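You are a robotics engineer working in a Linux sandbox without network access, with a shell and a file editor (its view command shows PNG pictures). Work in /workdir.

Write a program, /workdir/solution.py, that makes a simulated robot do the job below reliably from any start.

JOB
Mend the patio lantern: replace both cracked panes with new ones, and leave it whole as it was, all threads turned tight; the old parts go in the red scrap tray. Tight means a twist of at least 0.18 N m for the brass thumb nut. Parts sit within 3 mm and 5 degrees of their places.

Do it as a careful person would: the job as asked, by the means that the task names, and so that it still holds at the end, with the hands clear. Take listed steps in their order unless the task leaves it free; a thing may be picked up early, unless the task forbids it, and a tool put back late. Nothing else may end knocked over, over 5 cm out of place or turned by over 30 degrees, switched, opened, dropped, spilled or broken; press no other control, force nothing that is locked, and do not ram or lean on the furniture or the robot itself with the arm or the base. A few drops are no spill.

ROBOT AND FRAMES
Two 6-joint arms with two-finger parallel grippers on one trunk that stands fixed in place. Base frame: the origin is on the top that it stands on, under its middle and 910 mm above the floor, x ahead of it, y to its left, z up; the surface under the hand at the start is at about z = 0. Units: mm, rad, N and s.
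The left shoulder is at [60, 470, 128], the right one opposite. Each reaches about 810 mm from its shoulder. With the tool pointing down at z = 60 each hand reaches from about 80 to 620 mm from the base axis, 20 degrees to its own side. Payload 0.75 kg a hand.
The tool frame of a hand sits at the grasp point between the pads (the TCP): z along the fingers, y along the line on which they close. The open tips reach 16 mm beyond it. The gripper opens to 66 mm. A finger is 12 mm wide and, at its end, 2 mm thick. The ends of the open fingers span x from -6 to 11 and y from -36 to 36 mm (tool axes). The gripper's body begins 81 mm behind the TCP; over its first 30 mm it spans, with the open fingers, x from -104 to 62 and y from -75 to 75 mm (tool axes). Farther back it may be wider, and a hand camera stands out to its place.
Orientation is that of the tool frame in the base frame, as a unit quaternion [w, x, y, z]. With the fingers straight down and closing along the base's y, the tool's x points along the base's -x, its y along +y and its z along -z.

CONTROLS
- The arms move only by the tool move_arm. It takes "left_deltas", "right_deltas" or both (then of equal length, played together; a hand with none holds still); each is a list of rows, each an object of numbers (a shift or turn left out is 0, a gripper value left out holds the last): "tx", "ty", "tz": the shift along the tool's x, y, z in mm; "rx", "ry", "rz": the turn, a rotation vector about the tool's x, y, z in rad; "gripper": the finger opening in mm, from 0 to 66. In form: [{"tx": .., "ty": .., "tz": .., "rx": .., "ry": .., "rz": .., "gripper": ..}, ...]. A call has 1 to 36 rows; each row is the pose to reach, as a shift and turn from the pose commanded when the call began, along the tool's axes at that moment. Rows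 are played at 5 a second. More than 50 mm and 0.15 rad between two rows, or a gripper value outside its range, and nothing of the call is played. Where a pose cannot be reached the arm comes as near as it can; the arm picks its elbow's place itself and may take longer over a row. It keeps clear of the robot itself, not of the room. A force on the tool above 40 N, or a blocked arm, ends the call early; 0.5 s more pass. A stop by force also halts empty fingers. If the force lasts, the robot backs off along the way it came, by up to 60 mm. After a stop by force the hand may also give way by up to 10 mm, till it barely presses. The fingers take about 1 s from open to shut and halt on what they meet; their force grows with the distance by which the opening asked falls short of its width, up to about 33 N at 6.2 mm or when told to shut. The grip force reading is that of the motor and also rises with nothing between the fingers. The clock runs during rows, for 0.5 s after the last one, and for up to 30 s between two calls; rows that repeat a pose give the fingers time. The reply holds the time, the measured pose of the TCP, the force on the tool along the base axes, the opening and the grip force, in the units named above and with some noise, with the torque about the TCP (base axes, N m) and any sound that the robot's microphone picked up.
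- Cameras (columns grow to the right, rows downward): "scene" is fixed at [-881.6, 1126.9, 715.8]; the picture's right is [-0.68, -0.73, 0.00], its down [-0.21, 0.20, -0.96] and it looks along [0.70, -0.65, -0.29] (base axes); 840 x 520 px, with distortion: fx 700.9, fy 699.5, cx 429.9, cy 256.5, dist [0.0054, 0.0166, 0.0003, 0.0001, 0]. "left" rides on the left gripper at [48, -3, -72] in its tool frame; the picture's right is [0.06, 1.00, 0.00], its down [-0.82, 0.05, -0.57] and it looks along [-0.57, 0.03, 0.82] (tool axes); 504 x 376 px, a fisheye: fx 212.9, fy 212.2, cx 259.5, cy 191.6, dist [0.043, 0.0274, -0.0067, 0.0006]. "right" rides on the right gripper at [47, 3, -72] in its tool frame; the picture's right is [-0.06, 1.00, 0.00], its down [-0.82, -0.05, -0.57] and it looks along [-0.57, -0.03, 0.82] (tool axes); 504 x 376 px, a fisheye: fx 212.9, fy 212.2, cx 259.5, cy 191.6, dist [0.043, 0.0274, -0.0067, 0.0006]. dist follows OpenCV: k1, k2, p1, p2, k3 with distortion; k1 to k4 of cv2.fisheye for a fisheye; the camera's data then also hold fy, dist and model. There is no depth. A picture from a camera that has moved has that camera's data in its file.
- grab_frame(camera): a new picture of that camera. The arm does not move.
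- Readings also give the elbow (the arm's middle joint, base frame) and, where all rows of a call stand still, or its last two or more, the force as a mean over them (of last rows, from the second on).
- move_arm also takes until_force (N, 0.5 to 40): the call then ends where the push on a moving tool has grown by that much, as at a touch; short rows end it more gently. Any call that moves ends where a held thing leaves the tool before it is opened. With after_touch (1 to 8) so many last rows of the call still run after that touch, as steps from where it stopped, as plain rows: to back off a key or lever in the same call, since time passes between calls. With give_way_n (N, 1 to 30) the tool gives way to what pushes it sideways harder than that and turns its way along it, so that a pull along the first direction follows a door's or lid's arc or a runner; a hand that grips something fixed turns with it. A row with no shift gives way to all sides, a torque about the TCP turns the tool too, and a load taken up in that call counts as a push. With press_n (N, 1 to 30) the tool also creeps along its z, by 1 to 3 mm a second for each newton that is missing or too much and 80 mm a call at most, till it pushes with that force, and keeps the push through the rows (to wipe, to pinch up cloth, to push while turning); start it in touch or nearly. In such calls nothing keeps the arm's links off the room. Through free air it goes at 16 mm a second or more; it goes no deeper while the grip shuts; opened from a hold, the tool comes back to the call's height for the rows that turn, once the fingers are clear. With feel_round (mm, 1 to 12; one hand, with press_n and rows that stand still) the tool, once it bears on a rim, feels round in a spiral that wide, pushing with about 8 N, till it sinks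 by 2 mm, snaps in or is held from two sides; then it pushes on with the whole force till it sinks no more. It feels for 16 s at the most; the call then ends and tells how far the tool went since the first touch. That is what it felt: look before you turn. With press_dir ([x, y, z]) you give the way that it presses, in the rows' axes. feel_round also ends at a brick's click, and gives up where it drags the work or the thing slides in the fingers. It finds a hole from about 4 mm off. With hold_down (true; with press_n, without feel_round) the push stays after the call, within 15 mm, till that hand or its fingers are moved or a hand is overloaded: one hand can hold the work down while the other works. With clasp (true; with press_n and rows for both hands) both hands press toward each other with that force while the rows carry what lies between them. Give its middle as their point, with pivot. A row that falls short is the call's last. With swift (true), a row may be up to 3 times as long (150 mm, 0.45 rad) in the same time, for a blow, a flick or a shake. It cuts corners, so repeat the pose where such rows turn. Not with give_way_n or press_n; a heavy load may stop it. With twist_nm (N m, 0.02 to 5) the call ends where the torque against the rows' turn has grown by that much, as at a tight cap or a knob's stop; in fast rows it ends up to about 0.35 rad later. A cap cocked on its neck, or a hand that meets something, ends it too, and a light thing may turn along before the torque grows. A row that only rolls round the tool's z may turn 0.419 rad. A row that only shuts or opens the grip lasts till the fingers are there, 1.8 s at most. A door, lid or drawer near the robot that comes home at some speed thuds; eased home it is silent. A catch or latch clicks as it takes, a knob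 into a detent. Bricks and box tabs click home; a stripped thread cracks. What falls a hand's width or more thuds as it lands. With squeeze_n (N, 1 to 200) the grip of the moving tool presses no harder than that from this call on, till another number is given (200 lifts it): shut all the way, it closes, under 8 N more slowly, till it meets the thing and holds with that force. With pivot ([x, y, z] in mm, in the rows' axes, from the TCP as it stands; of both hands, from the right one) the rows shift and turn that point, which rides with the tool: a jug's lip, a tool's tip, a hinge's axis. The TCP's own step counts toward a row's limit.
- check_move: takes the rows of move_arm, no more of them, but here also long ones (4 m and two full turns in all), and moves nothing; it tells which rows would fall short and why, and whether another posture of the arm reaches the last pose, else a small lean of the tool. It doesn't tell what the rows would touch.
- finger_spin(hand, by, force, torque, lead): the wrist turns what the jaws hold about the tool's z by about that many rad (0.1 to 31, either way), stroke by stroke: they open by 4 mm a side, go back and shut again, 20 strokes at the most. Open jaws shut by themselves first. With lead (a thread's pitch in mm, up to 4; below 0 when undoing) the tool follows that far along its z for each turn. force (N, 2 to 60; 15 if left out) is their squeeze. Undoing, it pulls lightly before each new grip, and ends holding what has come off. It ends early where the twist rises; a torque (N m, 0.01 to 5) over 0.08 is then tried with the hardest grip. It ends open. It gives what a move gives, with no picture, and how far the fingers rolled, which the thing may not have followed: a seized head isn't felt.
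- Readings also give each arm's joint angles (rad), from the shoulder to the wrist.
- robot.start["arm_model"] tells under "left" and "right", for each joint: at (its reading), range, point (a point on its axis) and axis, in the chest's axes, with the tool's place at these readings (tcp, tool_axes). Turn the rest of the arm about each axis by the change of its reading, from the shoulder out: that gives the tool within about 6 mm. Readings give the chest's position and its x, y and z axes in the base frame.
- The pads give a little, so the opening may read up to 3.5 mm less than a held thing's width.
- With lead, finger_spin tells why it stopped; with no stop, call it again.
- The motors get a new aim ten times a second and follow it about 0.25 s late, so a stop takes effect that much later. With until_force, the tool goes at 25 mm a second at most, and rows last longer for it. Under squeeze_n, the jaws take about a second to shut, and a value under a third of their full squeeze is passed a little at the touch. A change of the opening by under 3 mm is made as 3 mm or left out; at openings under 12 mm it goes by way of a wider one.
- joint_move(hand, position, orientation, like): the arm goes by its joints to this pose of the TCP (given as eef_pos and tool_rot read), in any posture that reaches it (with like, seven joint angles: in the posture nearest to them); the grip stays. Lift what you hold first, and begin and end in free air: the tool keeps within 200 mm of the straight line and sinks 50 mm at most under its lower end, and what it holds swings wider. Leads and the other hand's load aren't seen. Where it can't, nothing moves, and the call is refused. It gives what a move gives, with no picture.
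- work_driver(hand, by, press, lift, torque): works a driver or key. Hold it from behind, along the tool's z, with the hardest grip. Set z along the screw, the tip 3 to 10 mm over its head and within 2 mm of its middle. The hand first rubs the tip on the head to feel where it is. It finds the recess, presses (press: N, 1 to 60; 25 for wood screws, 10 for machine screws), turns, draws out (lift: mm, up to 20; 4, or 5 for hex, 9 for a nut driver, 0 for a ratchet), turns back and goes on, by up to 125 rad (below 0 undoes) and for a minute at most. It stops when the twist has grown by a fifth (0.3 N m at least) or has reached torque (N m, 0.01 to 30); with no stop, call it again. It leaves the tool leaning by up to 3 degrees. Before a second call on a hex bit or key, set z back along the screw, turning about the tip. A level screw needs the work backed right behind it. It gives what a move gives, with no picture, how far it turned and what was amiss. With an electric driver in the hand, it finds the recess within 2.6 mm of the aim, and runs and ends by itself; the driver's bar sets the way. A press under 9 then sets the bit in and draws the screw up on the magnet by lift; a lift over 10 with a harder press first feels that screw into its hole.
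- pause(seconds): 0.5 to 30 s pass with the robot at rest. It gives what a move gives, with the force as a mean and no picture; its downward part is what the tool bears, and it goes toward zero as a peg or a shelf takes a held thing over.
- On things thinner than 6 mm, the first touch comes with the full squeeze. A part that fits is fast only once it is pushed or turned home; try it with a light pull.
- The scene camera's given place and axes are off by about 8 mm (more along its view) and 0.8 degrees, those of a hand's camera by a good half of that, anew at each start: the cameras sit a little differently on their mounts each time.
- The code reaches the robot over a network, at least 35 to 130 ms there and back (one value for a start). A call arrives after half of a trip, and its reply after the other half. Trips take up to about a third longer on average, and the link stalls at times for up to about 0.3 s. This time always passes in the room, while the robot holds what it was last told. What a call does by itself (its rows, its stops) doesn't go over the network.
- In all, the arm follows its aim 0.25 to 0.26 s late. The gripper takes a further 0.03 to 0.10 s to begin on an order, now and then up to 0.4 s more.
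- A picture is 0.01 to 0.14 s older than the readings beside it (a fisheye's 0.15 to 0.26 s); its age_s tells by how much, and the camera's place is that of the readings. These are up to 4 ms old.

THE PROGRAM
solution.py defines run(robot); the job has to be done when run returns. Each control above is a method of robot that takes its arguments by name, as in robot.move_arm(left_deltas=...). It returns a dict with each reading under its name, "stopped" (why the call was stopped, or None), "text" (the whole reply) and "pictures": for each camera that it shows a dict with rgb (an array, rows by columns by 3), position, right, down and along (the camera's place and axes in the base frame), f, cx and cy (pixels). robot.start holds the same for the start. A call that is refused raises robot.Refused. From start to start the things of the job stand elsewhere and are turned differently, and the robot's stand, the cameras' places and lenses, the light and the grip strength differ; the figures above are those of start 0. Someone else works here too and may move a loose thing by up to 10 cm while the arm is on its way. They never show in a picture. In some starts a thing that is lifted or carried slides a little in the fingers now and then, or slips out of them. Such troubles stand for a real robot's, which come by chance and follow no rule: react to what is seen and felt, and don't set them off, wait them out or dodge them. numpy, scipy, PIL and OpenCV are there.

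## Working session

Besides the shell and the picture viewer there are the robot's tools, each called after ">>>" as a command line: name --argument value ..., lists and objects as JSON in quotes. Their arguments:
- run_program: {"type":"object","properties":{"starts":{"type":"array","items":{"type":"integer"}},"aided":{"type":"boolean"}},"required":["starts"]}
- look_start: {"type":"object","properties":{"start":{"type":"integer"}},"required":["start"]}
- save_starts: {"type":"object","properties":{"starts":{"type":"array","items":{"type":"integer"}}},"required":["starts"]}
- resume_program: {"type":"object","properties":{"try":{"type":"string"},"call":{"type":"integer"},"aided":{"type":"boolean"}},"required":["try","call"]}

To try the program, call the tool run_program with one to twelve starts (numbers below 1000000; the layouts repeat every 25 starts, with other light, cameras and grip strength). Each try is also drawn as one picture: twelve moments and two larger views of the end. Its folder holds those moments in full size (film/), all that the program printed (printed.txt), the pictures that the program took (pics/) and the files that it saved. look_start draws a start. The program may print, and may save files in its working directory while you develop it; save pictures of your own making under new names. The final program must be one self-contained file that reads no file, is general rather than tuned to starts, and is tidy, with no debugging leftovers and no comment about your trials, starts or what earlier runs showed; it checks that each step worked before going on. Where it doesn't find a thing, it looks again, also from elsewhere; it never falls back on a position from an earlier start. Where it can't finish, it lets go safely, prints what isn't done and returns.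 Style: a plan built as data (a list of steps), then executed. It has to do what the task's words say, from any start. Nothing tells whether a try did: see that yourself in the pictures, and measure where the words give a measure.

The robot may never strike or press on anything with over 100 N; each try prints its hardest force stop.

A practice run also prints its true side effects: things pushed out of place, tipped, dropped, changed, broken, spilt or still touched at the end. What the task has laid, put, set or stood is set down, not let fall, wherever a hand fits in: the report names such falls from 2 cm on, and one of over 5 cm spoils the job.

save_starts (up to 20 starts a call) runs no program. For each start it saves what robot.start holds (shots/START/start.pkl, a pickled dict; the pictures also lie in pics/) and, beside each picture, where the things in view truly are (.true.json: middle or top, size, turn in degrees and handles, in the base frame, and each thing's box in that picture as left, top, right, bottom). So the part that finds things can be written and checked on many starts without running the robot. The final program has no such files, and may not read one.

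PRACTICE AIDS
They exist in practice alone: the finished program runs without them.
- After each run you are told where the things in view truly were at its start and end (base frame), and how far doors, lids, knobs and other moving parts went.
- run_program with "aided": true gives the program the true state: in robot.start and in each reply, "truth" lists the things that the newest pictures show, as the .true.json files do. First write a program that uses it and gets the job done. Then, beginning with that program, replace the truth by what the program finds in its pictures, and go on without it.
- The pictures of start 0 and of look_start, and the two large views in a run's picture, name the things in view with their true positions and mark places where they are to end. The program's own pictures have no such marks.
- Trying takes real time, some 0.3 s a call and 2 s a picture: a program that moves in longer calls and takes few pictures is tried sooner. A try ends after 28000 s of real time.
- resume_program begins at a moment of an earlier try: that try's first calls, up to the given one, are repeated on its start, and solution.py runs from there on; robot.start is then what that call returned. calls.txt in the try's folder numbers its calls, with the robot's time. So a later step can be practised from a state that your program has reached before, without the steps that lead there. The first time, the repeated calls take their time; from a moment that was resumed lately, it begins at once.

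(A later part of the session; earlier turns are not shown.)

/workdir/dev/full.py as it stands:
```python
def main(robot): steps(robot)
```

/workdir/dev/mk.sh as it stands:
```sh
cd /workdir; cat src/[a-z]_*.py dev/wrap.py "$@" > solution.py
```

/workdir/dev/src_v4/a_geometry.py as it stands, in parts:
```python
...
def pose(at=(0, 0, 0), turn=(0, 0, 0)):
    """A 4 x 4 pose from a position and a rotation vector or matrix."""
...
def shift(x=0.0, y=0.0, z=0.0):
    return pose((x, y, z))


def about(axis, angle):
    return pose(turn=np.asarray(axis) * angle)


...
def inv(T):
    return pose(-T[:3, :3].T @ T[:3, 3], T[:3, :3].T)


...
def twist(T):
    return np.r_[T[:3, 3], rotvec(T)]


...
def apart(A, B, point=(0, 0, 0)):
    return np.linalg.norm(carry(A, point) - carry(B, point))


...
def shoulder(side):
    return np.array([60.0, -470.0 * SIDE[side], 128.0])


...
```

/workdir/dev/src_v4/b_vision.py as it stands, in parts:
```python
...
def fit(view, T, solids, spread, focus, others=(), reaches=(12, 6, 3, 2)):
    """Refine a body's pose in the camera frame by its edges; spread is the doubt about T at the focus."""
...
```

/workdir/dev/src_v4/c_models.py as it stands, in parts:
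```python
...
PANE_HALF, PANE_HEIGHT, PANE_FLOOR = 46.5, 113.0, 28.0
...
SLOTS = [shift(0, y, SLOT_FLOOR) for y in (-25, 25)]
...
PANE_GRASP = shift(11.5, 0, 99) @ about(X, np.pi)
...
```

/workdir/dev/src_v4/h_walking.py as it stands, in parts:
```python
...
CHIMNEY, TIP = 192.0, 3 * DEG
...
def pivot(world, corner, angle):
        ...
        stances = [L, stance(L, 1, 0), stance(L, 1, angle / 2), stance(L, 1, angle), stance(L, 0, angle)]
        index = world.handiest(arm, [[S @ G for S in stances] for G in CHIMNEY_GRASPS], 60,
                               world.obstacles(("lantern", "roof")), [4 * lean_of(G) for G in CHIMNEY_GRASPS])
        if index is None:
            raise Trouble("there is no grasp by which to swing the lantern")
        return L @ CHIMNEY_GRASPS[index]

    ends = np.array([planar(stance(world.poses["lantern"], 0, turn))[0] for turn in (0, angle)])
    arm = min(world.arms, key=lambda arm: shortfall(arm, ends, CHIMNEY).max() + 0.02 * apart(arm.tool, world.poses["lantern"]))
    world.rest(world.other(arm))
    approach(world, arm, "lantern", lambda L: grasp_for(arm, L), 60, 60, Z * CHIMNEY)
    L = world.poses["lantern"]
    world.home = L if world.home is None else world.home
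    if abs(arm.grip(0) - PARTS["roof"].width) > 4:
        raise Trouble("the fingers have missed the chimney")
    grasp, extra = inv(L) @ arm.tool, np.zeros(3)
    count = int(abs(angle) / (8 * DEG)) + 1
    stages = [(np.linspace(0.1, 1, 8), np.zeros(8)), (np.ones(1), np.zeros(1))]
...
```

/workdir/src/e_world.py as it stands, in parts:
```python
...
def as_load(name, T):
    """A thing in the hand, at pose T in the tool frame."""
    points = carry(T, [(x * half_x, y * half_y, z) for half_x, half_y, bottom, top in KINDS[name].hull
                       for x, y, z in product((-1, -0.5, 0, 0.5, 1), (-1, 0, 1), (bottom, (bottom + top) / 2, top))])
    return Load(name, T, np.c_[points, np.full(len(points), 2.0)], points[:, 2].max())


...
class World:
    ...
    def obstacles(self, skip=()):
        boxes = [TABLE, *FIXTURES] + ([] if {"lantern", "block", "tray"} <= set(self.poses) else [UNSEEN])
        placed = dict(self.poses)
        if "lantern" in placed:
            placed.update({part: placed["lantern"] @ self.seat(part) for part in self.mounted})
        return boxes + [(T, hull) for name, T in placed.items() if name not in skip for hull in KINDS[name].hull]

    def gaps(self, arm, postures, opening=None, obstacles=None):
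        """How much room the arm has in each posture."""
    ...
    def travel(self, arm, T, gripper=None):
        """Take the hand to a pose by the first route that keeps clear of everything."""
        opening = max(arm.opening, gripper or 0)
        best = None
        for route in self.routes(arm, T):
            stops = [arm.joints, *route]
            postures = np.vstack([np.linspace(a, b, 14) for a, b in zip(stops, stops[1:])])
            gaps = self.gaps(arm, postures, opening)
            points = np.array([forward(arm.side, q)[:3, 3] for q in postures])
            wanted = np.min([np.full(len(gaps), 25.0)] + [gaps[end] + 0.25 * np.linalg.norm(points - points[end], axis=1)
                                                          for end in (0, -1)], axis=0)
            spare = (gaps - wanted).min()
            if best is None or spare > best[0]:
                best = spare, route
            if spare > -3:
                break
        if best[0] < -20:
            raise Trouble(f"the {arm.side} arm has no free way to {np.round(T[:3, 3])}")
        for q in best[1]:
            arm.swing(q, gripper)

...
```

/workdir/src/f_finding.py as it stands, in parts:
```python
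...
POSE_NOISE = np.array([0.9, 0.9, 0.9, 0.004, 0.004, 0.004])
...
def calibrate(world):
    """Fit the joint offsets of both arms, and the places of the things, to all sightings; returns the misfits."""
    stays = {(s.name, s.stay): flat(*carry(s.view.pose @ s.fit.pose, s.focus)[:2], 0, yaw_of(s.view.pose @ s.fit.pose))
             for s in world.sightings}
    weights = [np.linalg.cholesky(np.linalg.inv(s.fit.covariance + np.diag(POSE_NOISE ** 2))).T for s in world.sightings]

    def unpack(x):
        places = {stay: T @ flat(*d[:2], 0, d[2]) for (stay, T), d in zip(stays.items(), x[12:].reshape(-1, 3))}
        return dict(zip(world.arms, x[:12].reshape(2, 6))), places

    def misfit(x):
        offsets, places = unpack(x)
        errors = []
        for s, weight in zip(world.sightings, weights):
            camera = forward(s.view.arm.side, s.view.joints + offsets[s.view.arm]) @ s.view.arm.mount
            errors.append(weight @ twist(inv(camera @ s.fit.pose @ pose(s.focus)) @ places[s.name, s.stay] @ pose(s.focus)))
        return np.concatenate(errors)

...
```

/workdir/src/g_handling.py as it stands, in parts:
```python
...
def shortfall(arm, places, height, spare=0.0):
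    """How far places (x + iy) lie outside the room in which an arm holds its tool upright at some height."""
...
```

```bash
cd /workdir && cat src/j_*.py src/k_*.py src/l_*.py; cat dev/wrap.py
```

```text
# --------------------------------------------------------------------- panes

BOTH_WAYS = (np.eye(4), about(Z, np.pi))
NEAR_CORNER, TILT = X * PANE_HALF, 3 * DEG
MEETING = np.array([330.0, 0.0, 420.0])


def corner_first(seat, height, along, tilt=TILT):
    """A pane over its seat, tilted so that its near corner is the lowest, at this height in the lantern."""
    return seat @ shift(along, 0, height - PANE_FLOOR) @ about(Y, tilt) @ pose(-NEAR_CORNER)


def window_seat(world, arm, L, window):
    """The place of a pane in a window; if the arm can, with the near corner at the long stud, which leaves more room."""
    seats = [WINDOWS[window] @ way for way in BOTH_WAYS]
    options = [[L @ P @ PANE_GRASP for P in (seat, corner_first(seat, 152, 45.3), seat @ shift(z=124))]
               for seat in seats]
    index = world.handiest(arm, options, 24, world.obstacles(("lantern",)),
                           [float(np.prod(carry(seat, NEAR_CORNER)[:2]) < 0) for seat in seats])
    if index is None:
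        raise Trouble("a window of the lantern is out of reach")
    return L @ seats[index]


def block_grasp(world, arm, block, slot, skip=()):
    """The tool pose to take a new pane with, leaning in the pane's plane as little as the reach allows."""
    grasps = [block @ SLOTS[slot] @ way @ PANE_GRASP @ about(Y, lean * DEG)
              for way, lean in product(BOTH_WAYS, range(-45, 46, 5))]
    obstacles = world.obstacles(("block", *skip)) + [(block, (60, 55, 0, 34)), (block @ SLOTS[1 - slot], (47, 5, 0, 113))]
    index = world.handiest(arm, [[T, shift(z=36) @ T] for T in grasps], 24, obstacles,
                           [20 * lean_of(T) for T in grasps])
    return None if index is None else grasps[index]


def note_pane_fall(world, T):
    """A pane has slipped from the fingers at T: if that was in a slot or in a window, it stands there now."""
    def within(place, height):
        x, y, z = carry(inv(place), T[:3, 3])
        return max(abs(x), abs(y)) < 5 and z < height

    is_old = len(world.stocked) == len(SLOTS)
    world.stocked |= {k for k, slot in enumerate(SLOTS) if within(world.poses["block"] @ slot, 60)}
    for k in [k for k in world.empty if within(world.poses["lantern"] @ WINDOWS[k], PANE_HEIGHT + 12 * is_old)]:
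        world.empty.remove(k)
        if is_old:
            world.cracked.add(k)


def pull_pane(world, window):
    """Draw a cracked pane up out of its grooves."""
    arm = world.worker
    T = approach(world, arm, "lantern", lambda L: window_seat(world, arm, L, window) @ PANE_GRASP, 50, 24,
                 carry(WINDOWS[window], Z * PANE_HEIGHT))
    seize(arm, "pane", T @ inv(PANE_GRASP))
    world.cracked.remove(window)
    world.empty.add(window)
    T = arm.tool
    arm.follow(arm.straight(T, shift(z=12) @ T, 3) + arm.straight(shift(z=12) @ T, shift(z=123) @ T, 7))


def hand_over(world, giver):
    """Pass the pane to the other hand, which takes it by the opposite edge."""
    taker = world.other(giver)
    toward = -SIDE[giver.side] * Y
    panes = [pose(MEETING - toward * PANE_HEIGHT / 2, np.c_[up, np.cross(toward, up), toward]) for up in (Z, -Z)]
    world.rest(taker)
    first = world.handiest(giver, [[P @ inv(giver.load.pose)] for P in panes], 3, [TABLE])
    if first is None:
        raise Trouble("the hands can't meet")
    world.travel(giver, panes[first] @ inv(giver.load.pose))
    flipped = [giver.tool @ giver.load.pose @ shift(z=PANE_HEIGHT) @ about(X, np.pi) @ way for way in BOTH_WAYS]
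    second = world.handiest(taker, [[P @ PANE_GRASP @ shift(z=-70)] for P in flipped], 44, [TABLE])
    if second is None:
        raise Trouble("the hands can't meet")
    T = flipped[second] @ PANE_GRASP
    world.travel(taker, T @ shift(z=-70), 44)
    taker.line(T, 8)
    taker.settle(T, 1.5)
    seize(taker, "pane", flipped[second])
    giver.load = None
    giver.grip(44)
    giver.line(giver.tool @ shift(z=-60), 10)
    world.rest(giver)


def laying(foot, way, slope):
    """Tool poses to lay a pane down from its lower edge at foot: gripped, and then resting on the lower finger."""
    gripped = foot @ about(X, slope - np.pi / 2) @ way @ PANE_GRASP
    lower_pad = -33 * np.sign(gripped[2, 1]) * Y
    poses = [gripped]
    for angle, depth in zip(np.linspace(slope - 16 * DEG, 7.5 * DEG, 5)[1:], np.linspace(-9, 3, 5)[1:]):
        edge = carry(foot, PANE_HEIGHT * np.array([0, np.cos(angle), np.sin(angle)]))
        poses.append(pose(edge - carry(gripped, lower_pad + Z * depth)) @ gripped)
    return poses + [pose(22 * foot[:3, 1]) @ poses[-1]]


def tray_laying(world, arm, count):
    """The handiest way for an arm to lay the first or second pane in the tray, or None."""
    tray = world.poses["tray"]
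    rims = [(tray @ shift(118.5 * way, 0, 0), (1.5, 85, 0, 30)) for way in (1, -1)]
    rims += [(tray @ shift(0, 83.5 * way, 0), (120, 1.5, 0, 30)) for way in (1, -1)]
    floor = TRAY_FLOOR + 3 * (count - 1)
    options = []
    for yaw, slope, way in product(np.arange(0, 360, 15) * DEG, (45 * DEG, 55 * DEG, 65 * DEG), BOTH_WAYS):
        turn = about(Z, yaw)
        extent = np.abs(turn[:2, :2]) @ (PANE_HALF, PANE_HEIGHT / 2)
        middle = -(np.array([117, 82]) - 12 - extent) * np.clip(2 * turn[:2, 1], -1, 1)
        foot = tray @ shift(*middle, floor) @ turn @ shift(y=-PANE_HEIGHT / 2)
        if extent[1] < 70:
            poses = laying(foot, way, slope)
            options.append([poses[0], shift(z=45) @ poses[0], shift(z=50) @ poses[-1], *poses[1:]])
    load, arm.load = arm.load, None
    index = world.handiest(arm, options, 66, world.obstacles(("tray",))[1:] + rims,
                           [-3 * lean_of(poses[0]) for poses in options])
    arm.load = load
    return None if index is None else options[index]


def lay_in_tray(world, arm, count):
    """Stand the pane's far edge on the tray's floor and let it down on the lower finger."""
    poses = tray_laying(world, arm, count)
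    if poses is None:
        raise Trouble("the tray is out of reach")
    gripped, over, away, *lowering = poses
    world.travel(arm, over)
    touch_down(arm, gripped, 25)
    arm.load = None
    arm.follow([arm.joints], lead=0, relax=False)
    arm.grip(66)
    stops = [arm.tool, *lowering, away]
    arm.follow([q for first, last in zip(stops, stops[1:]) for q in arm.straight(first, last, 5)])


def panes_in_tray(world, arm):
    """Look into the tray and count the panes by how much they pale its red floor."""
    locate(world, arm, "tray", here=False)
    floor = list(product(range(-110, 111, 4), range(-75, 76, 4), [TRAY_FLOOR]))
    pixels = arm.view.project(carry(inv(arm.view.pose) @ world.poses["tray"], floor))
    rgb = arm.view.colours(pixels)
    paleness = rgb[:, 1:].mean(axis=1) / (rgb[:, 0] + 0.05)
    paleness[(likeness("black", rgb) > 0.5) | ~arm.view.inside(pixels)] = 1
    return np.digitize(paleness.mean(), (0.26, 0.42))


def scrap_pane(world, count):
    """Take a cracked pane out of the lantern and lay it in the tray, which then holds so many."""
    worker, helper = world.worker, world.other(world.worker)
    layer = next((arm for arm in (worker, helper) if tray_laying(world, arm, count)), None)
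    if layer is None:
        raise Trouble("the tray is out of reach")
    if len(world.cracked) > 2 - count:
        locate(world, layer, "tray", here=False)
        world.rest(helper)
        pull_pane(world, min(world.cracked))
    if worker.load and tray_laying(world, worker, count) is None:
        hand_over(world, worker)
    layer = next((arm for arm in (helper, worker) if arm.load), layer)
    if layer.load:
        lay_in_tray(world, layer, count)
    if panes_in_tray(world, layer) < count:
        raise Trouble("the pane is not to be seen in the tray")
    world.rest(helper)


def fetch_pane(world):
    """Take a new pane out of the block, with the working hand if that reaches it."""
    def target(block):
        T = block_grasp(world, arm, block, slot)
        if T is None:
            raise Trouble("the new panes are out of reach")
        return T

    slots = sorted(world.stocked, key=lambda k: apart(world.poses["block"] @ SLOTS[k], pose(shoulder(world.worker.side))))
    arm, slot = next(((arm, slot) for arm, slot in product((world.worker, world.other(world.worker)), slots)
                      if block_grasp(world, arm, world.poses["block"], slot) is not None), (None, None))
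    if arm is None:
        raise Trouble("there is no new pane within reach")
    world.rest(world.other(arm))
    T = approach(world, arm, "block", target, 50, 24, carry(SLOTS[slot], Z * 26))
    pane = world.poses["block"] @ SLOTS[slot]
    seize(arm, "pane", pane @ BOTH_WAYS[int(pane[:3, 0] @ T[:3, 0] < 0)])
    world.stocked.remove(slot)
    lift(arm, 60, 34)


def regrip(world, arm):
    """Stand the pane on the table between the loosened fingers and take it anew, square and at the right height."""
    T = free_place(world, arm)
    world.travel(arm, arm.above(T, 40))
    touch_down(arm, T, 25)
    pane, arm.load = levelled(arm.tool @ arm.load.pose, Z * 0), None
    pane[2, 3] = 0
    arm.follow([arm.joints], lead=0, relax=False)
    arm.grip(12)
    arm.line(pane @ PANE_GRASP, 5)
    arm.settle(pane @ PANE_GRASP)
    seize(arm, "pane", pane)
    lift(arm, 50)


def pane_tint(view, T, height, along, across):
    """How bluish a view is on a level grid of points of the pane at T."""
    points = np.array([[(x, y, height) for x in along] for y in across])
    r, g, b = np.moveaxis(view.colours(view.project(carry(T, points))), -1, 0)
    return ((g + b) / 2 - r) / (r + g + b + 0.08)


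def pane_ends(view, T):
    """By how much the lower and the upper edge of the pane show longer in a view than they would at T."""
    along = np.arange(28, 66, 0.25)
    table = np.median(pane_tint(view, T, 0, along[len(along) // 2:], (-16, 16)))
    tint = pane_tint(view, T, 0, along, (-0.7, 0, 0.7)).mean(axis=0) - table
    lower = along[np.argmax(np.r_[tint[:-1], 0] < max(0.3 * np.median(tint[:12]), 0.013))]
    along = np.arange(34, 54, 0.25)
    tint = ndimage.gaussian_filter(pane_tint(view, T, PANE_HEIGHT, along, np.arange(-0.75, 0.8, 0.25)), (0, 2.5))
    sideways, lengthways = np.mean(np.gradient(tint), axis=1)
    upper = along[np.argmin(lengthways + 0.45 * np.abs(sideways))]
    return lower - PANE_HALF, upper - PANE_HALF


def measure_pane(world, arm):
    """Look at the pane in the hand against the bare table; True if it sits square and about where it should."""
    world.travel(arm, arm.above(free_place(world, arm), 120))
    lower, upper = pane_ends(arm.look(), inv(PANE_GRASP @ arm.mount))
    square = abs(upper - lower) < 2.0
    arm.load = as_load("pane", inv(PANE_GRASP) @ shift(lower) @ about(Y, 0 if square else (upper - lower) / PANE_HEIGHT))
    return square and abs(lower) < 3.5


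def square_up(world, arm, anew):
    """Make sure of how the pane sits in the hand."""
    for _ in range(4):
        if anew or np.linalg.norm(rotvec(arm.load.pose @ PANE_GRASP)) > 2 * DEG:
            regrip(world, arm)
        if measure_pane(world, arm):
            return
        anew = True
    raise Trouble("the pane doesn't sit square in the hand")


def slide_in(world, arm, seat):
    """Lower the pane into its grooves, one corner after the other; False if it doesn't go in."""
    near = carry(arm.load.pose, NEAR_CORNER)
    across = [sweep(np.r_[seat[:2, 1], 0], width) for width in (2, 3.5)]
    swings = [sweep((0, 0, 0.5 / PANE_HALF), width) for width in (2, 3.5, 5)]

    def holding(height, along, tilt):
        return corner_first(seat, height, along, tilt) @ inv(arm.load.pose)

    arm.line(holding(153, 45.3, TILT), 4)
    for stage, searches in (((139, 45.3, TILT), across), ((138.5, 47.2, TILT), []), ((131.5, 47, TILT), swings)):
        slip = sink(arm, holding(*stage), near, searches, steer=searches is across)
        if slip is None:
            return False
        seat = slip @ seat
    for height, stride in ((120, 6), (46, 14), (20, 1.6)):
        if not descend(arm, holding(height, PANE_HALF, 0), near, stride, touch=8):
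            return carry(arm.tool, near)[2] < seat[2, 3] + 6
    return False


def fit_pane(world, count):
    """Put a new pane into an empty window, so that so many are fitted."""
    def target(L):
        return corner_first(window_seat(world, arm, L, window), 151, 45.3) @ inv(arm.load.pose)

    if len(world.empty) <= 2 - count:
        return
    arm, helper, window = world.worker, world.other(world.worker), min(world.empty)
    if not arm.load and not helper.load:
        fetch_pane(world)
    if not arm.load:
        hand_over(world, helper)
    for attempt, offset in enumerate((0, 0.9, -0.9, 0, 1.8, -1.8)):
        square_up(world, arm, attempt == 3)
        for rise in (36, 6):
            T = hover(world, arm, "lantern", target, rise, None, carry(WINDOWS[window], Z * 115))
        seat = min((world.poses["lantern"] @ WINDOWS[window] @ way for way in BOTH_WAYS),
                   key=lambda seat: -seat[:3, 0] @ T[:3, 0])
        if slide_in(world, arm, seat @ shift(y=offset)):
            world.empty.remove(window)
            let_go(arm, 55)
            return
        arm.line(corner_first(seat, 153, 45.3, 0) @ inv(arm.load.pose), 6)
    raise Trouble("a new pane doesn't go into its grooves")

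# ---------------------------------------------------------------------- plan

def clear_hands(world):
    for arm in world.arms:
        world.rest(arm)


Step = namedtuple("Step", "words action arguments")
PLAN = [Step("survey the table", survey, ()),
        Step("find the cracked panes", find_cracks, ()),
        Step("walk the lantern within reach", walk_within_reach, ()),
        Step("take off the first nut", unscrew, ("first nut",)),
        Step("take off the second nut", unscrew, ("second nut",)),
        Step("take off the roof", lift_off, ("roof",)),
        Step("take off the frame", lift_off, ("frame",)),
        Step("scrap the first cracked pane", scrap_pane, (1,)),
        Step("scrap the second cracked pane", scrap_pane, (2,)),
        Step("fit the first new pane", fit_pane, (1,)),
        Step("fit the second new pane", fit_pane, (2,)),
        Step("put back the frame", put_back, ("frame",)),
        Step("put back the roof", put_back, ("roof",)),
        Step("put back the first nut", put_back, ("first nut",)),
        Step("tighten the first nut", tighten, ("first nut",)),
        Step("put back the second nut", put_back, ("second nut",)),
        Step("tighten the second nut", tighten, ("second nut",)),
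        Step("walk the lantern home", walk_home, ()),
        Step("clear the hands", clear_hands, ())]


def back_off(world):
    """After a trouble, get both hands into free air."""
    for arm in world.arms:
        if not arm.anchored:
            arm.anchor()
        if world.gaps(arm, [arm.joints])[0] < 15 and not arm.load:
            arm.grip(min(arm.opening + 14, 66))
        for _ in range(3):
            if world.gaps(arm, [arm.joints])[0] < 15:
                lift(arm, 45, 30)


def look_round(world):
    """Look at all things anew, since one that is in the way may have been moved."""
    for name in list(world.poses):
        arm = min(world.arms, key=lambda arm: apart(world.poses[name], pose(shoulder(arm.side))))
        world.rest(world.other(arm))
        locate(world, arm, name, here=False)
    clear_hands(world)


def perform(world, step):
    """Try a step until it has worked; False if it won't."""
    for attempt in range(6):
        try:
            if attempt:
                back_off(world)
                gather_fallen(world)
            if attempt == 3:
                look_round(world)
            step.action(world, *step.arguments)
            return True
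        except (Trouble, world.robot.Refused) as trouble:
            print(f"{step.words}: {trouble}")
            if isinstance(trouble, Slip) and trouble.name == "pane":
                note_pane_fall(world, trouble.pose)
            elif isinstance(trouble, Slip):
                note_fall(world, trouble.name, trouble.pose)
    return False


def put_away(world):
    """Set down whatever the hands still hold: a pane in the tray, a part on the table."""
    for arm in world.arms:
        if arm.load and arm.load.name == "pane":
            if tray_laying(world, arm, 2) is None:
                hand_over(world, arm)
                arm = world.other(arm)
            lay_in_tray(world, arm, 2)
        elif arm.load:
            park(world, arm)


def run(robot):
    world = World(robot)
    for number, step in enumerate(PLAN):
        if not perform(world, step):
            for action in (back_off, put_away, clear_hands):
                perform(world, Step("let go safely", action, ()))
            print("Not done: " + "; ".join(later.words for later in PLAN[number:]) + ".")
            return
    print("The lantern is mended.")

# ======================================================================= development wrapper
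import pickle, time, traceback
np.set_printoptions(precision=2,suppress=True,linewidth=200)
OUT=open('out.txt','w',buffering=1)
_print=print
def say(*a): _print(*a,file=OUT)
def print(*a): _print(f'[{LOG.n()}]',*a); say('!!!',f'[{LOG.n()}]',*a)
class Log:
    def __init__(s,robot): s.r=robot; s.calls=[]; s.start=robot.start; s.Refused=robot.Refused; s.calls.append(('start',{},robot.start)); s.t=robot.start.get('t',0); s.base=0
    def __getattr__(s,n):
        def f(**k):
            r=getattr(s.r,n)(**k); s.calls.append((n,k,r)); s.t=r.get('t',s.t)
            extra=[l for l in r['text'].split('\n') if not l.startswith(('t:','left_','right_','chest','left joints','right joints','taken','stops so far'))]
            if extra: say('   #',s.n(),n,extra)
            return r
        return f
    def n(s): return len(s.calls)-1+s.base
    def save(s): pickle.dump(s.calls,open('log.pkl','wb'))
LOG=None
def trace(name,show,owner=None):
    g=globals(); f=getattr(owner,name) if owner else g[name]
    def w(*a,**k):
        t=time.process_time(); r=f(*a,**k)
        m=show(r,*a,**k)
        if m is not None: say(f'[{LOG.n()} t{LOG.t:.0f}] {name}',m,f'({time.process_time()-t:.1f}s)' if time.process_time()-t>1 else '')
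        return r
    if owner: setattr(owner,name,w)
    else: g[name]=w
def P(T): return f'({T[0,3]:.1f},{T[1,3]:.1f},{T[2,3]:.1f} yaw {yaw_of(T)/DEG:.1f} tilt {tilt_of(T)/DEG:.1f})'
def TW(T): return twist(T)*[1,1,1,57.3,57.3,57.3]
def FT(a): return f"F {a.reading('contact_force')} o {a.opening}"
def TRUTH(names):
    r=LOG.calls[-1][2]
    return ' '.join(f"<{t['name']} {t['centre']} {t['yaw']} {t['tilt']}>" for t in r.get('truth',[]) if 'centre' in t and any(t['name'].endswith(n) for n in names))
TN={'lantern':['patio lantern'],'block':['block'],'tray':['tray'],'roof':['roof'],'frame':['frame'],'first nut':['nut'],'second nut':['nut']}
trace('recognise',lambda r,w,v,n,*a,**k:f'{v.arm.side} {n} '+('NONE' if r is None else f'{P(v.pose@r.pose)} q {r.quality:.2f} n {r.count} ')+TRUTH(TN[n]))
trace('fit_mount',lambda r,s,v:f'{s} {TW(inv(MOUNT[s])@r)}')
trace('crack_marks',lambda r,*a:' '.join(f'{k}:{n}/{s:.2f}' for k,(n,s) in enumerate(r) if n>100) or None)
trace('plan_walk',lambda r,*a:str(None if r is None else [(int(np.sign(i[0])),int(np.sign(i[1])),round(i[2]/DEG)) for i in r]))
trace('pivot',lambda r,w,c,an:f'{c} {an/DEG:.0f} -> {P(w.poses["lantern"])}')
trace('approach',lambda r,w,a,n,*x,**k:f'{a.side} {n} at {P(r@DOWN)} err {TW(inv(r)@a.tool)} q {a.joints}')
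trace('seize',lambda r,a,n,T:f'{a.side} {n} {FT(a)}')
trace('measure_load',lambda r,w,a,*x:f'{r} {a.load.name} in hand {TW(a.load.pose@DOWN)}')
trace('descend',lambda r,a,l,p=(0,0,0),*x,**k:f'{r} z {carry(l,p)[2]:.1f} miss {carry(a.tool,p)-carry(l,p)} bear {a.bearing:.1f} {FT(a)}')
trace('touch_down',lambda r,a,T,*x:f'{(a.tool-T)[2,3]:.1f} at {P(a.tool@a.load.pose)}')
trace('jiggle',lambda r,a,p,m:f'{len(m)} -> {carry(a.tool,p)} bear {a.bearing:.1f}',Arm)
trace('felt_place',lambda r,T,t:f'{(r-T)[:2,3]} grip {(t[0]-T)[:2,3]} end {(t[1]-T)[:2,3]}')
trace('comes_free',lambda r,a:f'{r} {a.bearing:.1f}')
trace('pane_ends',lambda r,*a:f'{r[0]:.1f} {r[1]:.1f}')
trace('resisting_twist',lambda r,a:f'{r:.2f} q5 {a.joints[5]:.2f}')
trace('panes_in_tray',lambda r,*a:f'{r}')
trace('measure_pane',lambda r,w,a:f'{r}')
def dump(world,path):
    d={k:v for k,v in world.__dict__.items() if k not in('robot','arms','sightings')}
    d={k:(('arm',v.side) if isinstance(v,Arm) else v) for k,v in d.items()}
    arms=[{k:(tuple(v) if isinstance(v,Load) else v) for k,v in a.__dict__.items() if k not in('robot','view')} for a in world.arms]
    for a in arms: a['reply']={k:v for k,v in a['reply'].items() if k!='pictures'}
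    pickle.dump((d,arms,LOG.n()),open(path,'wb'))
def undump(world,path):
    d,arms,n=pickle.load(open(path,'rb'))
    for a,s in zip(world.arms,arms):
        a.__dict__.update(s); a.load=Load(*a.load) if a.load else None
    for k,v in d.items(): setattr(world,k,[a for a in world.arms if a.side==v[1]][0] if isinstance(v,tuple) and v[:1]==('arm',) else v)
    LOG.base=n
def steps(robot,first=0,last=99,source=None):
    w=World(robot)
    if source: undump(w,f'/workdir/runs/{source}/step{first}.pkl')
    for i,step in list(enumerate(PLAN))[first:last+1]:
        dump(w,f'step{i}.pkl'); say(f'=== STEP {i} call {LOG.n()} t {LOG.t:.0f}: {step.words}')
        if not perform(w,step): print('GAVE UP at',i); return w
        if i==0: say('misfit',calibrate(w),[a.offsets/DEG for a in w.arms],{n:P(T) for n,T in w.poses.items()})
        if i==1: say('cracked',w.cracked)
    dump(w,f'step{i+1}.pkl'); say(f'=== END call {LOG.n()} t {LOG.t:.0f}')
    return w
def run(robot):
    global LOG
    LOG=Log(robot)
    try: main(LOG)
    except Exception: say(traceback.format_exc()); print('FAILED',traceback.format_exc()[-120:])
    finally: LOG.save()
```

```bash
cd /workdir && tail -n 40 runs/034_start46/out.txt | cut -c1-200; sh dev/mk.sh dev/full.py; python3 -c "import ast;ast.parse(open('solution.py').read())"; awk 'length>120{print FILENAME": "FNR": "length}' src/*.py
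```

```text
=== STEP 14 call 774 t 1454: tighten the first nut
[777 t1457] recognise left lantern (272.1,72.4,1.3 yaw -24.4 tilt 0.1) q 0.98 n 155 <patio lantern [272.0, 72.0, 85.0] 155.0 0> 
[779 t1461] approach left lantern at (341.9,98.5,182.7 yaw 100.4 tilt 0.0) err [-0.26  0.07  0.52 -0.06 -0.05 -0.01] q [-0.92  0.38  1.2  -0.    1.57 -2.74] 
[781 t1466] resisting_twist 0.07 q5 2.73 
[781 t1466] felt_place [ 0.06 -0.  ] grip [-0.02  0.44] end [-0.32  0.24] 
[788 t1480] resisting_twist 0.08 q5 2.73 
[788 t1480] felt_place [ 0.09 -0.22] grip [0.03 0.24] end [-0.37  0.04] 
[794 t1492] resisting_twist 0.04 q5 2.73 
[794 t1492] felt_place [-0.01  0.28] grip [ 0.04 -0.14] end [0.24 0.16] 
[799 t1503] resisting_twist 0.04 q5 2.73 
[799 t1503] felt_place [-0.1   0.01] grip [-0.05 -0.32] end [-0.05 -0.02] 
[805 t1515] resisting_twist 0.06 q5 2.73 
[805 t1515] felt_place [-0.02  0.04] grip [-0.05  0.17] end [-0.05  0.07] 
[809 t1525] resisting_twist 0.03 q5 2.74 
[809 t1525] felt_place [0.01 0.14] grip [-0.03  0.33] end [0.07 0.13] 
[813 t1535] resisting_twist 0.04 q5 2.74 
[813 t1535] felt_place [ 0.01 -0.04] grip [-0.04  0.29] end [-0.34  0.18] 
   # 819 move_arm ['stopped in row 5 (left hand): the torque grew by the amount asked; the commanded pose is now the measured one']
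[819 t1545] felt_place [-0.09 -0.19] grip [-0.15  0.03] end [-0.45 -0.57] 
[824 t1551] resisting_twist 0.01 q5 -2.67 
[825 t1552] resisting_twist 0.08 q5 -2.59 
[826 t1553] resisting_twist 0.14 q5 -2.51 
[827 t1554] resisting_twist 0.21 q5 -2.44 
[828 t1555] resisting_twist 0.19 q5 -2.39 
[829 t1556] resisting_twist 0.22 q5 -2.32 
[830 t1557] resisting_twist 0.25 q5 -2.28 
[831 t1558] resisting_twist 0.28 q5 -2.24 
[832 t1559] resisting_twist 0.31 q5 -2.20 
[833 t1560] resisting_twist 0.29 q5 -2.16 
[834 t1561] resisting_twist 0.34 q5 -2.12 
=== END call 836 t 1565
src/e_world.py: 133: 121
src/f_finding.py: 112: 121
src/f_finding.py: 123: 124
src/h_walking.py: 81: 127
src/j_panes.py: 15: 121
src/j_panes.py: 30: 122
src/j_panes.py: 174: 122
src/j_panes.py: 227: 121
```

```bash
cd /workdir && cp -r src dev/src_v5 && cat dev/ed.py && python3 - <<'E'
import re
def sub(f,a,b):
    s=open(f).read(); assert s.count(a)==1,(f,a,s.count(a)); open(f,'w').write(s.replace(a,b))
sub('src/e_world.py','''            wanted = np.min([np.full(len(gaps), 25.0)] + [gaps[end] + 0.25 * np.linalg.norm(points - points[end], axis=1)
                                                          for end in (0, -1)], axis=0)
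            spare = (gaps - wanted).min()
''','''            near_ends = [gaps[end] + 0.25 * np.linalg.norm(points - points[end], axis=1) for end in (0, -1)]
            spare = (gaps - np.minimum(np.min(near_ends, axis=0), 25)).min()
''')
sub('src/f_finding.py','''    weights = [np.linalg.cholesky(np.linalg.inv(s.fit.covariance + np.diag(POSE_NOISE ** 2))).T for s in world.sightings]
''','''    noise = np.diag(POSE_NOISE ** 2)
    weights = [np.linalg.cholesky(np.linalg.inv(s.fit.covariance + noise)).T for s in world.sightings]
''')
sub('src/f_finding.py','''            errors.append(weight @ twist(inv(camera @ s.fit.pose @ pose(s.focus)) @ places[s.name, s.stay] @ pose(s.focus)))
''','''            focus = pose(s.focus)
            errors.append(weight @ twist(inv(camera @ s.fit.pose @ focus) @ places[s.name, s.stay] @ focus))
''')
sub('src/h_walking.py','''    arm = min(world.arms, key=lambda arm: shortfall(arm, ends, CHIMNEY).max() + 0.02 * apart(arm.tool, world.poses["lantern"]))
''','''    arm = min(world.arms,
              key=lambda arm: shortfall(arm, ends, CHIMNEY).max() + 0.02 * apart(arm.tool, world.poses["lantern"]))
''')
sub('src/j_panes.py','''"""The place of a pane in a window; if the arm can, with the near corner at the long stud, which leaves more room."""''',
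 '''"""The place of a pane in a window; if the arm can, with the near corner at the long stud, where there is room."""''')
sub('src/j_panes.py','''    obstacles = world.obstacles(("block", *skip)) + [(block, (60, 55, 0, 34)), (block @ SLOTS[1 - slot], (47, 5, 0, 113))]
''','''    obstacles = world.obstacles(("block", *skip))
    obstacles += [(block, (60, 55, 0, 34)), (block @ SLOTS[1 - slot], (47, 5, 0, 113))]
''')
sub('src/j_panes.py','''    slots = sorted(world.stocked, key=lambda k: apart(world.poses["block"] @ SLOTS[k], pose(shoulder(world.worker.side))))
''','''    base = pose(shoulder(world.worker.side))
    slots = sorted(world.stocked, key=lambda k: apart(world.poses["block"] @ SLOTS[k], base))
''')
sub('src/j_panes.py','''    arm.load = as_load("pane", inv(PANE_GRASP) @ shift(lower) @ about(Y, 0 if square else (upper - lower) / PANE_HEIGHT))
''','''    tilt = 0 if square else (upper - lower) / PANE_HEIGHT
    arm.load = as_load("pane", inv(PANE_GRASP) @ shift(lower) @ about(Y, tilt))
''')
E
awk 'length>120{print FILENAME": "FNR": "length}' src/*.py; sh dev/mk.sh dev/full.py; python3 -m pyflakes --version 2>&1 | head -1
```

```text
def sub(path,old,new,count=1):
    path='/workdir/'+path
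    s=open(path).read(); assert old in s,(path,old); open(path,'w').write(s.replace(old,new,count))
def swap(path,name,new):
    "replace a top-level def (or method) by name"
    import re
    path='/workdir/'+path; s=open(path).read()
    m=re.search(r'^( *)def '+name+r'\(.*?(?=^\1\S|^\S|\Z)',s,re.S|re.M); assert m,name
    # extend: regex stops at the first line of the same or lower indent after the def line
    start=m.start(); ind=m.group(1); lines=s[start:].split('\n'); n=1
    while n<len(lines) and (not lines[n].strip() or lines[n].startswith(ind+' ')): n+=1
    while not lines[n-1].strip(): n-=1
    open(path,'w').write(s[:start]+new.strip('\n')+'\n'+'\n'.join(lines[n:]))
python3.13: No module named pyflakes
```

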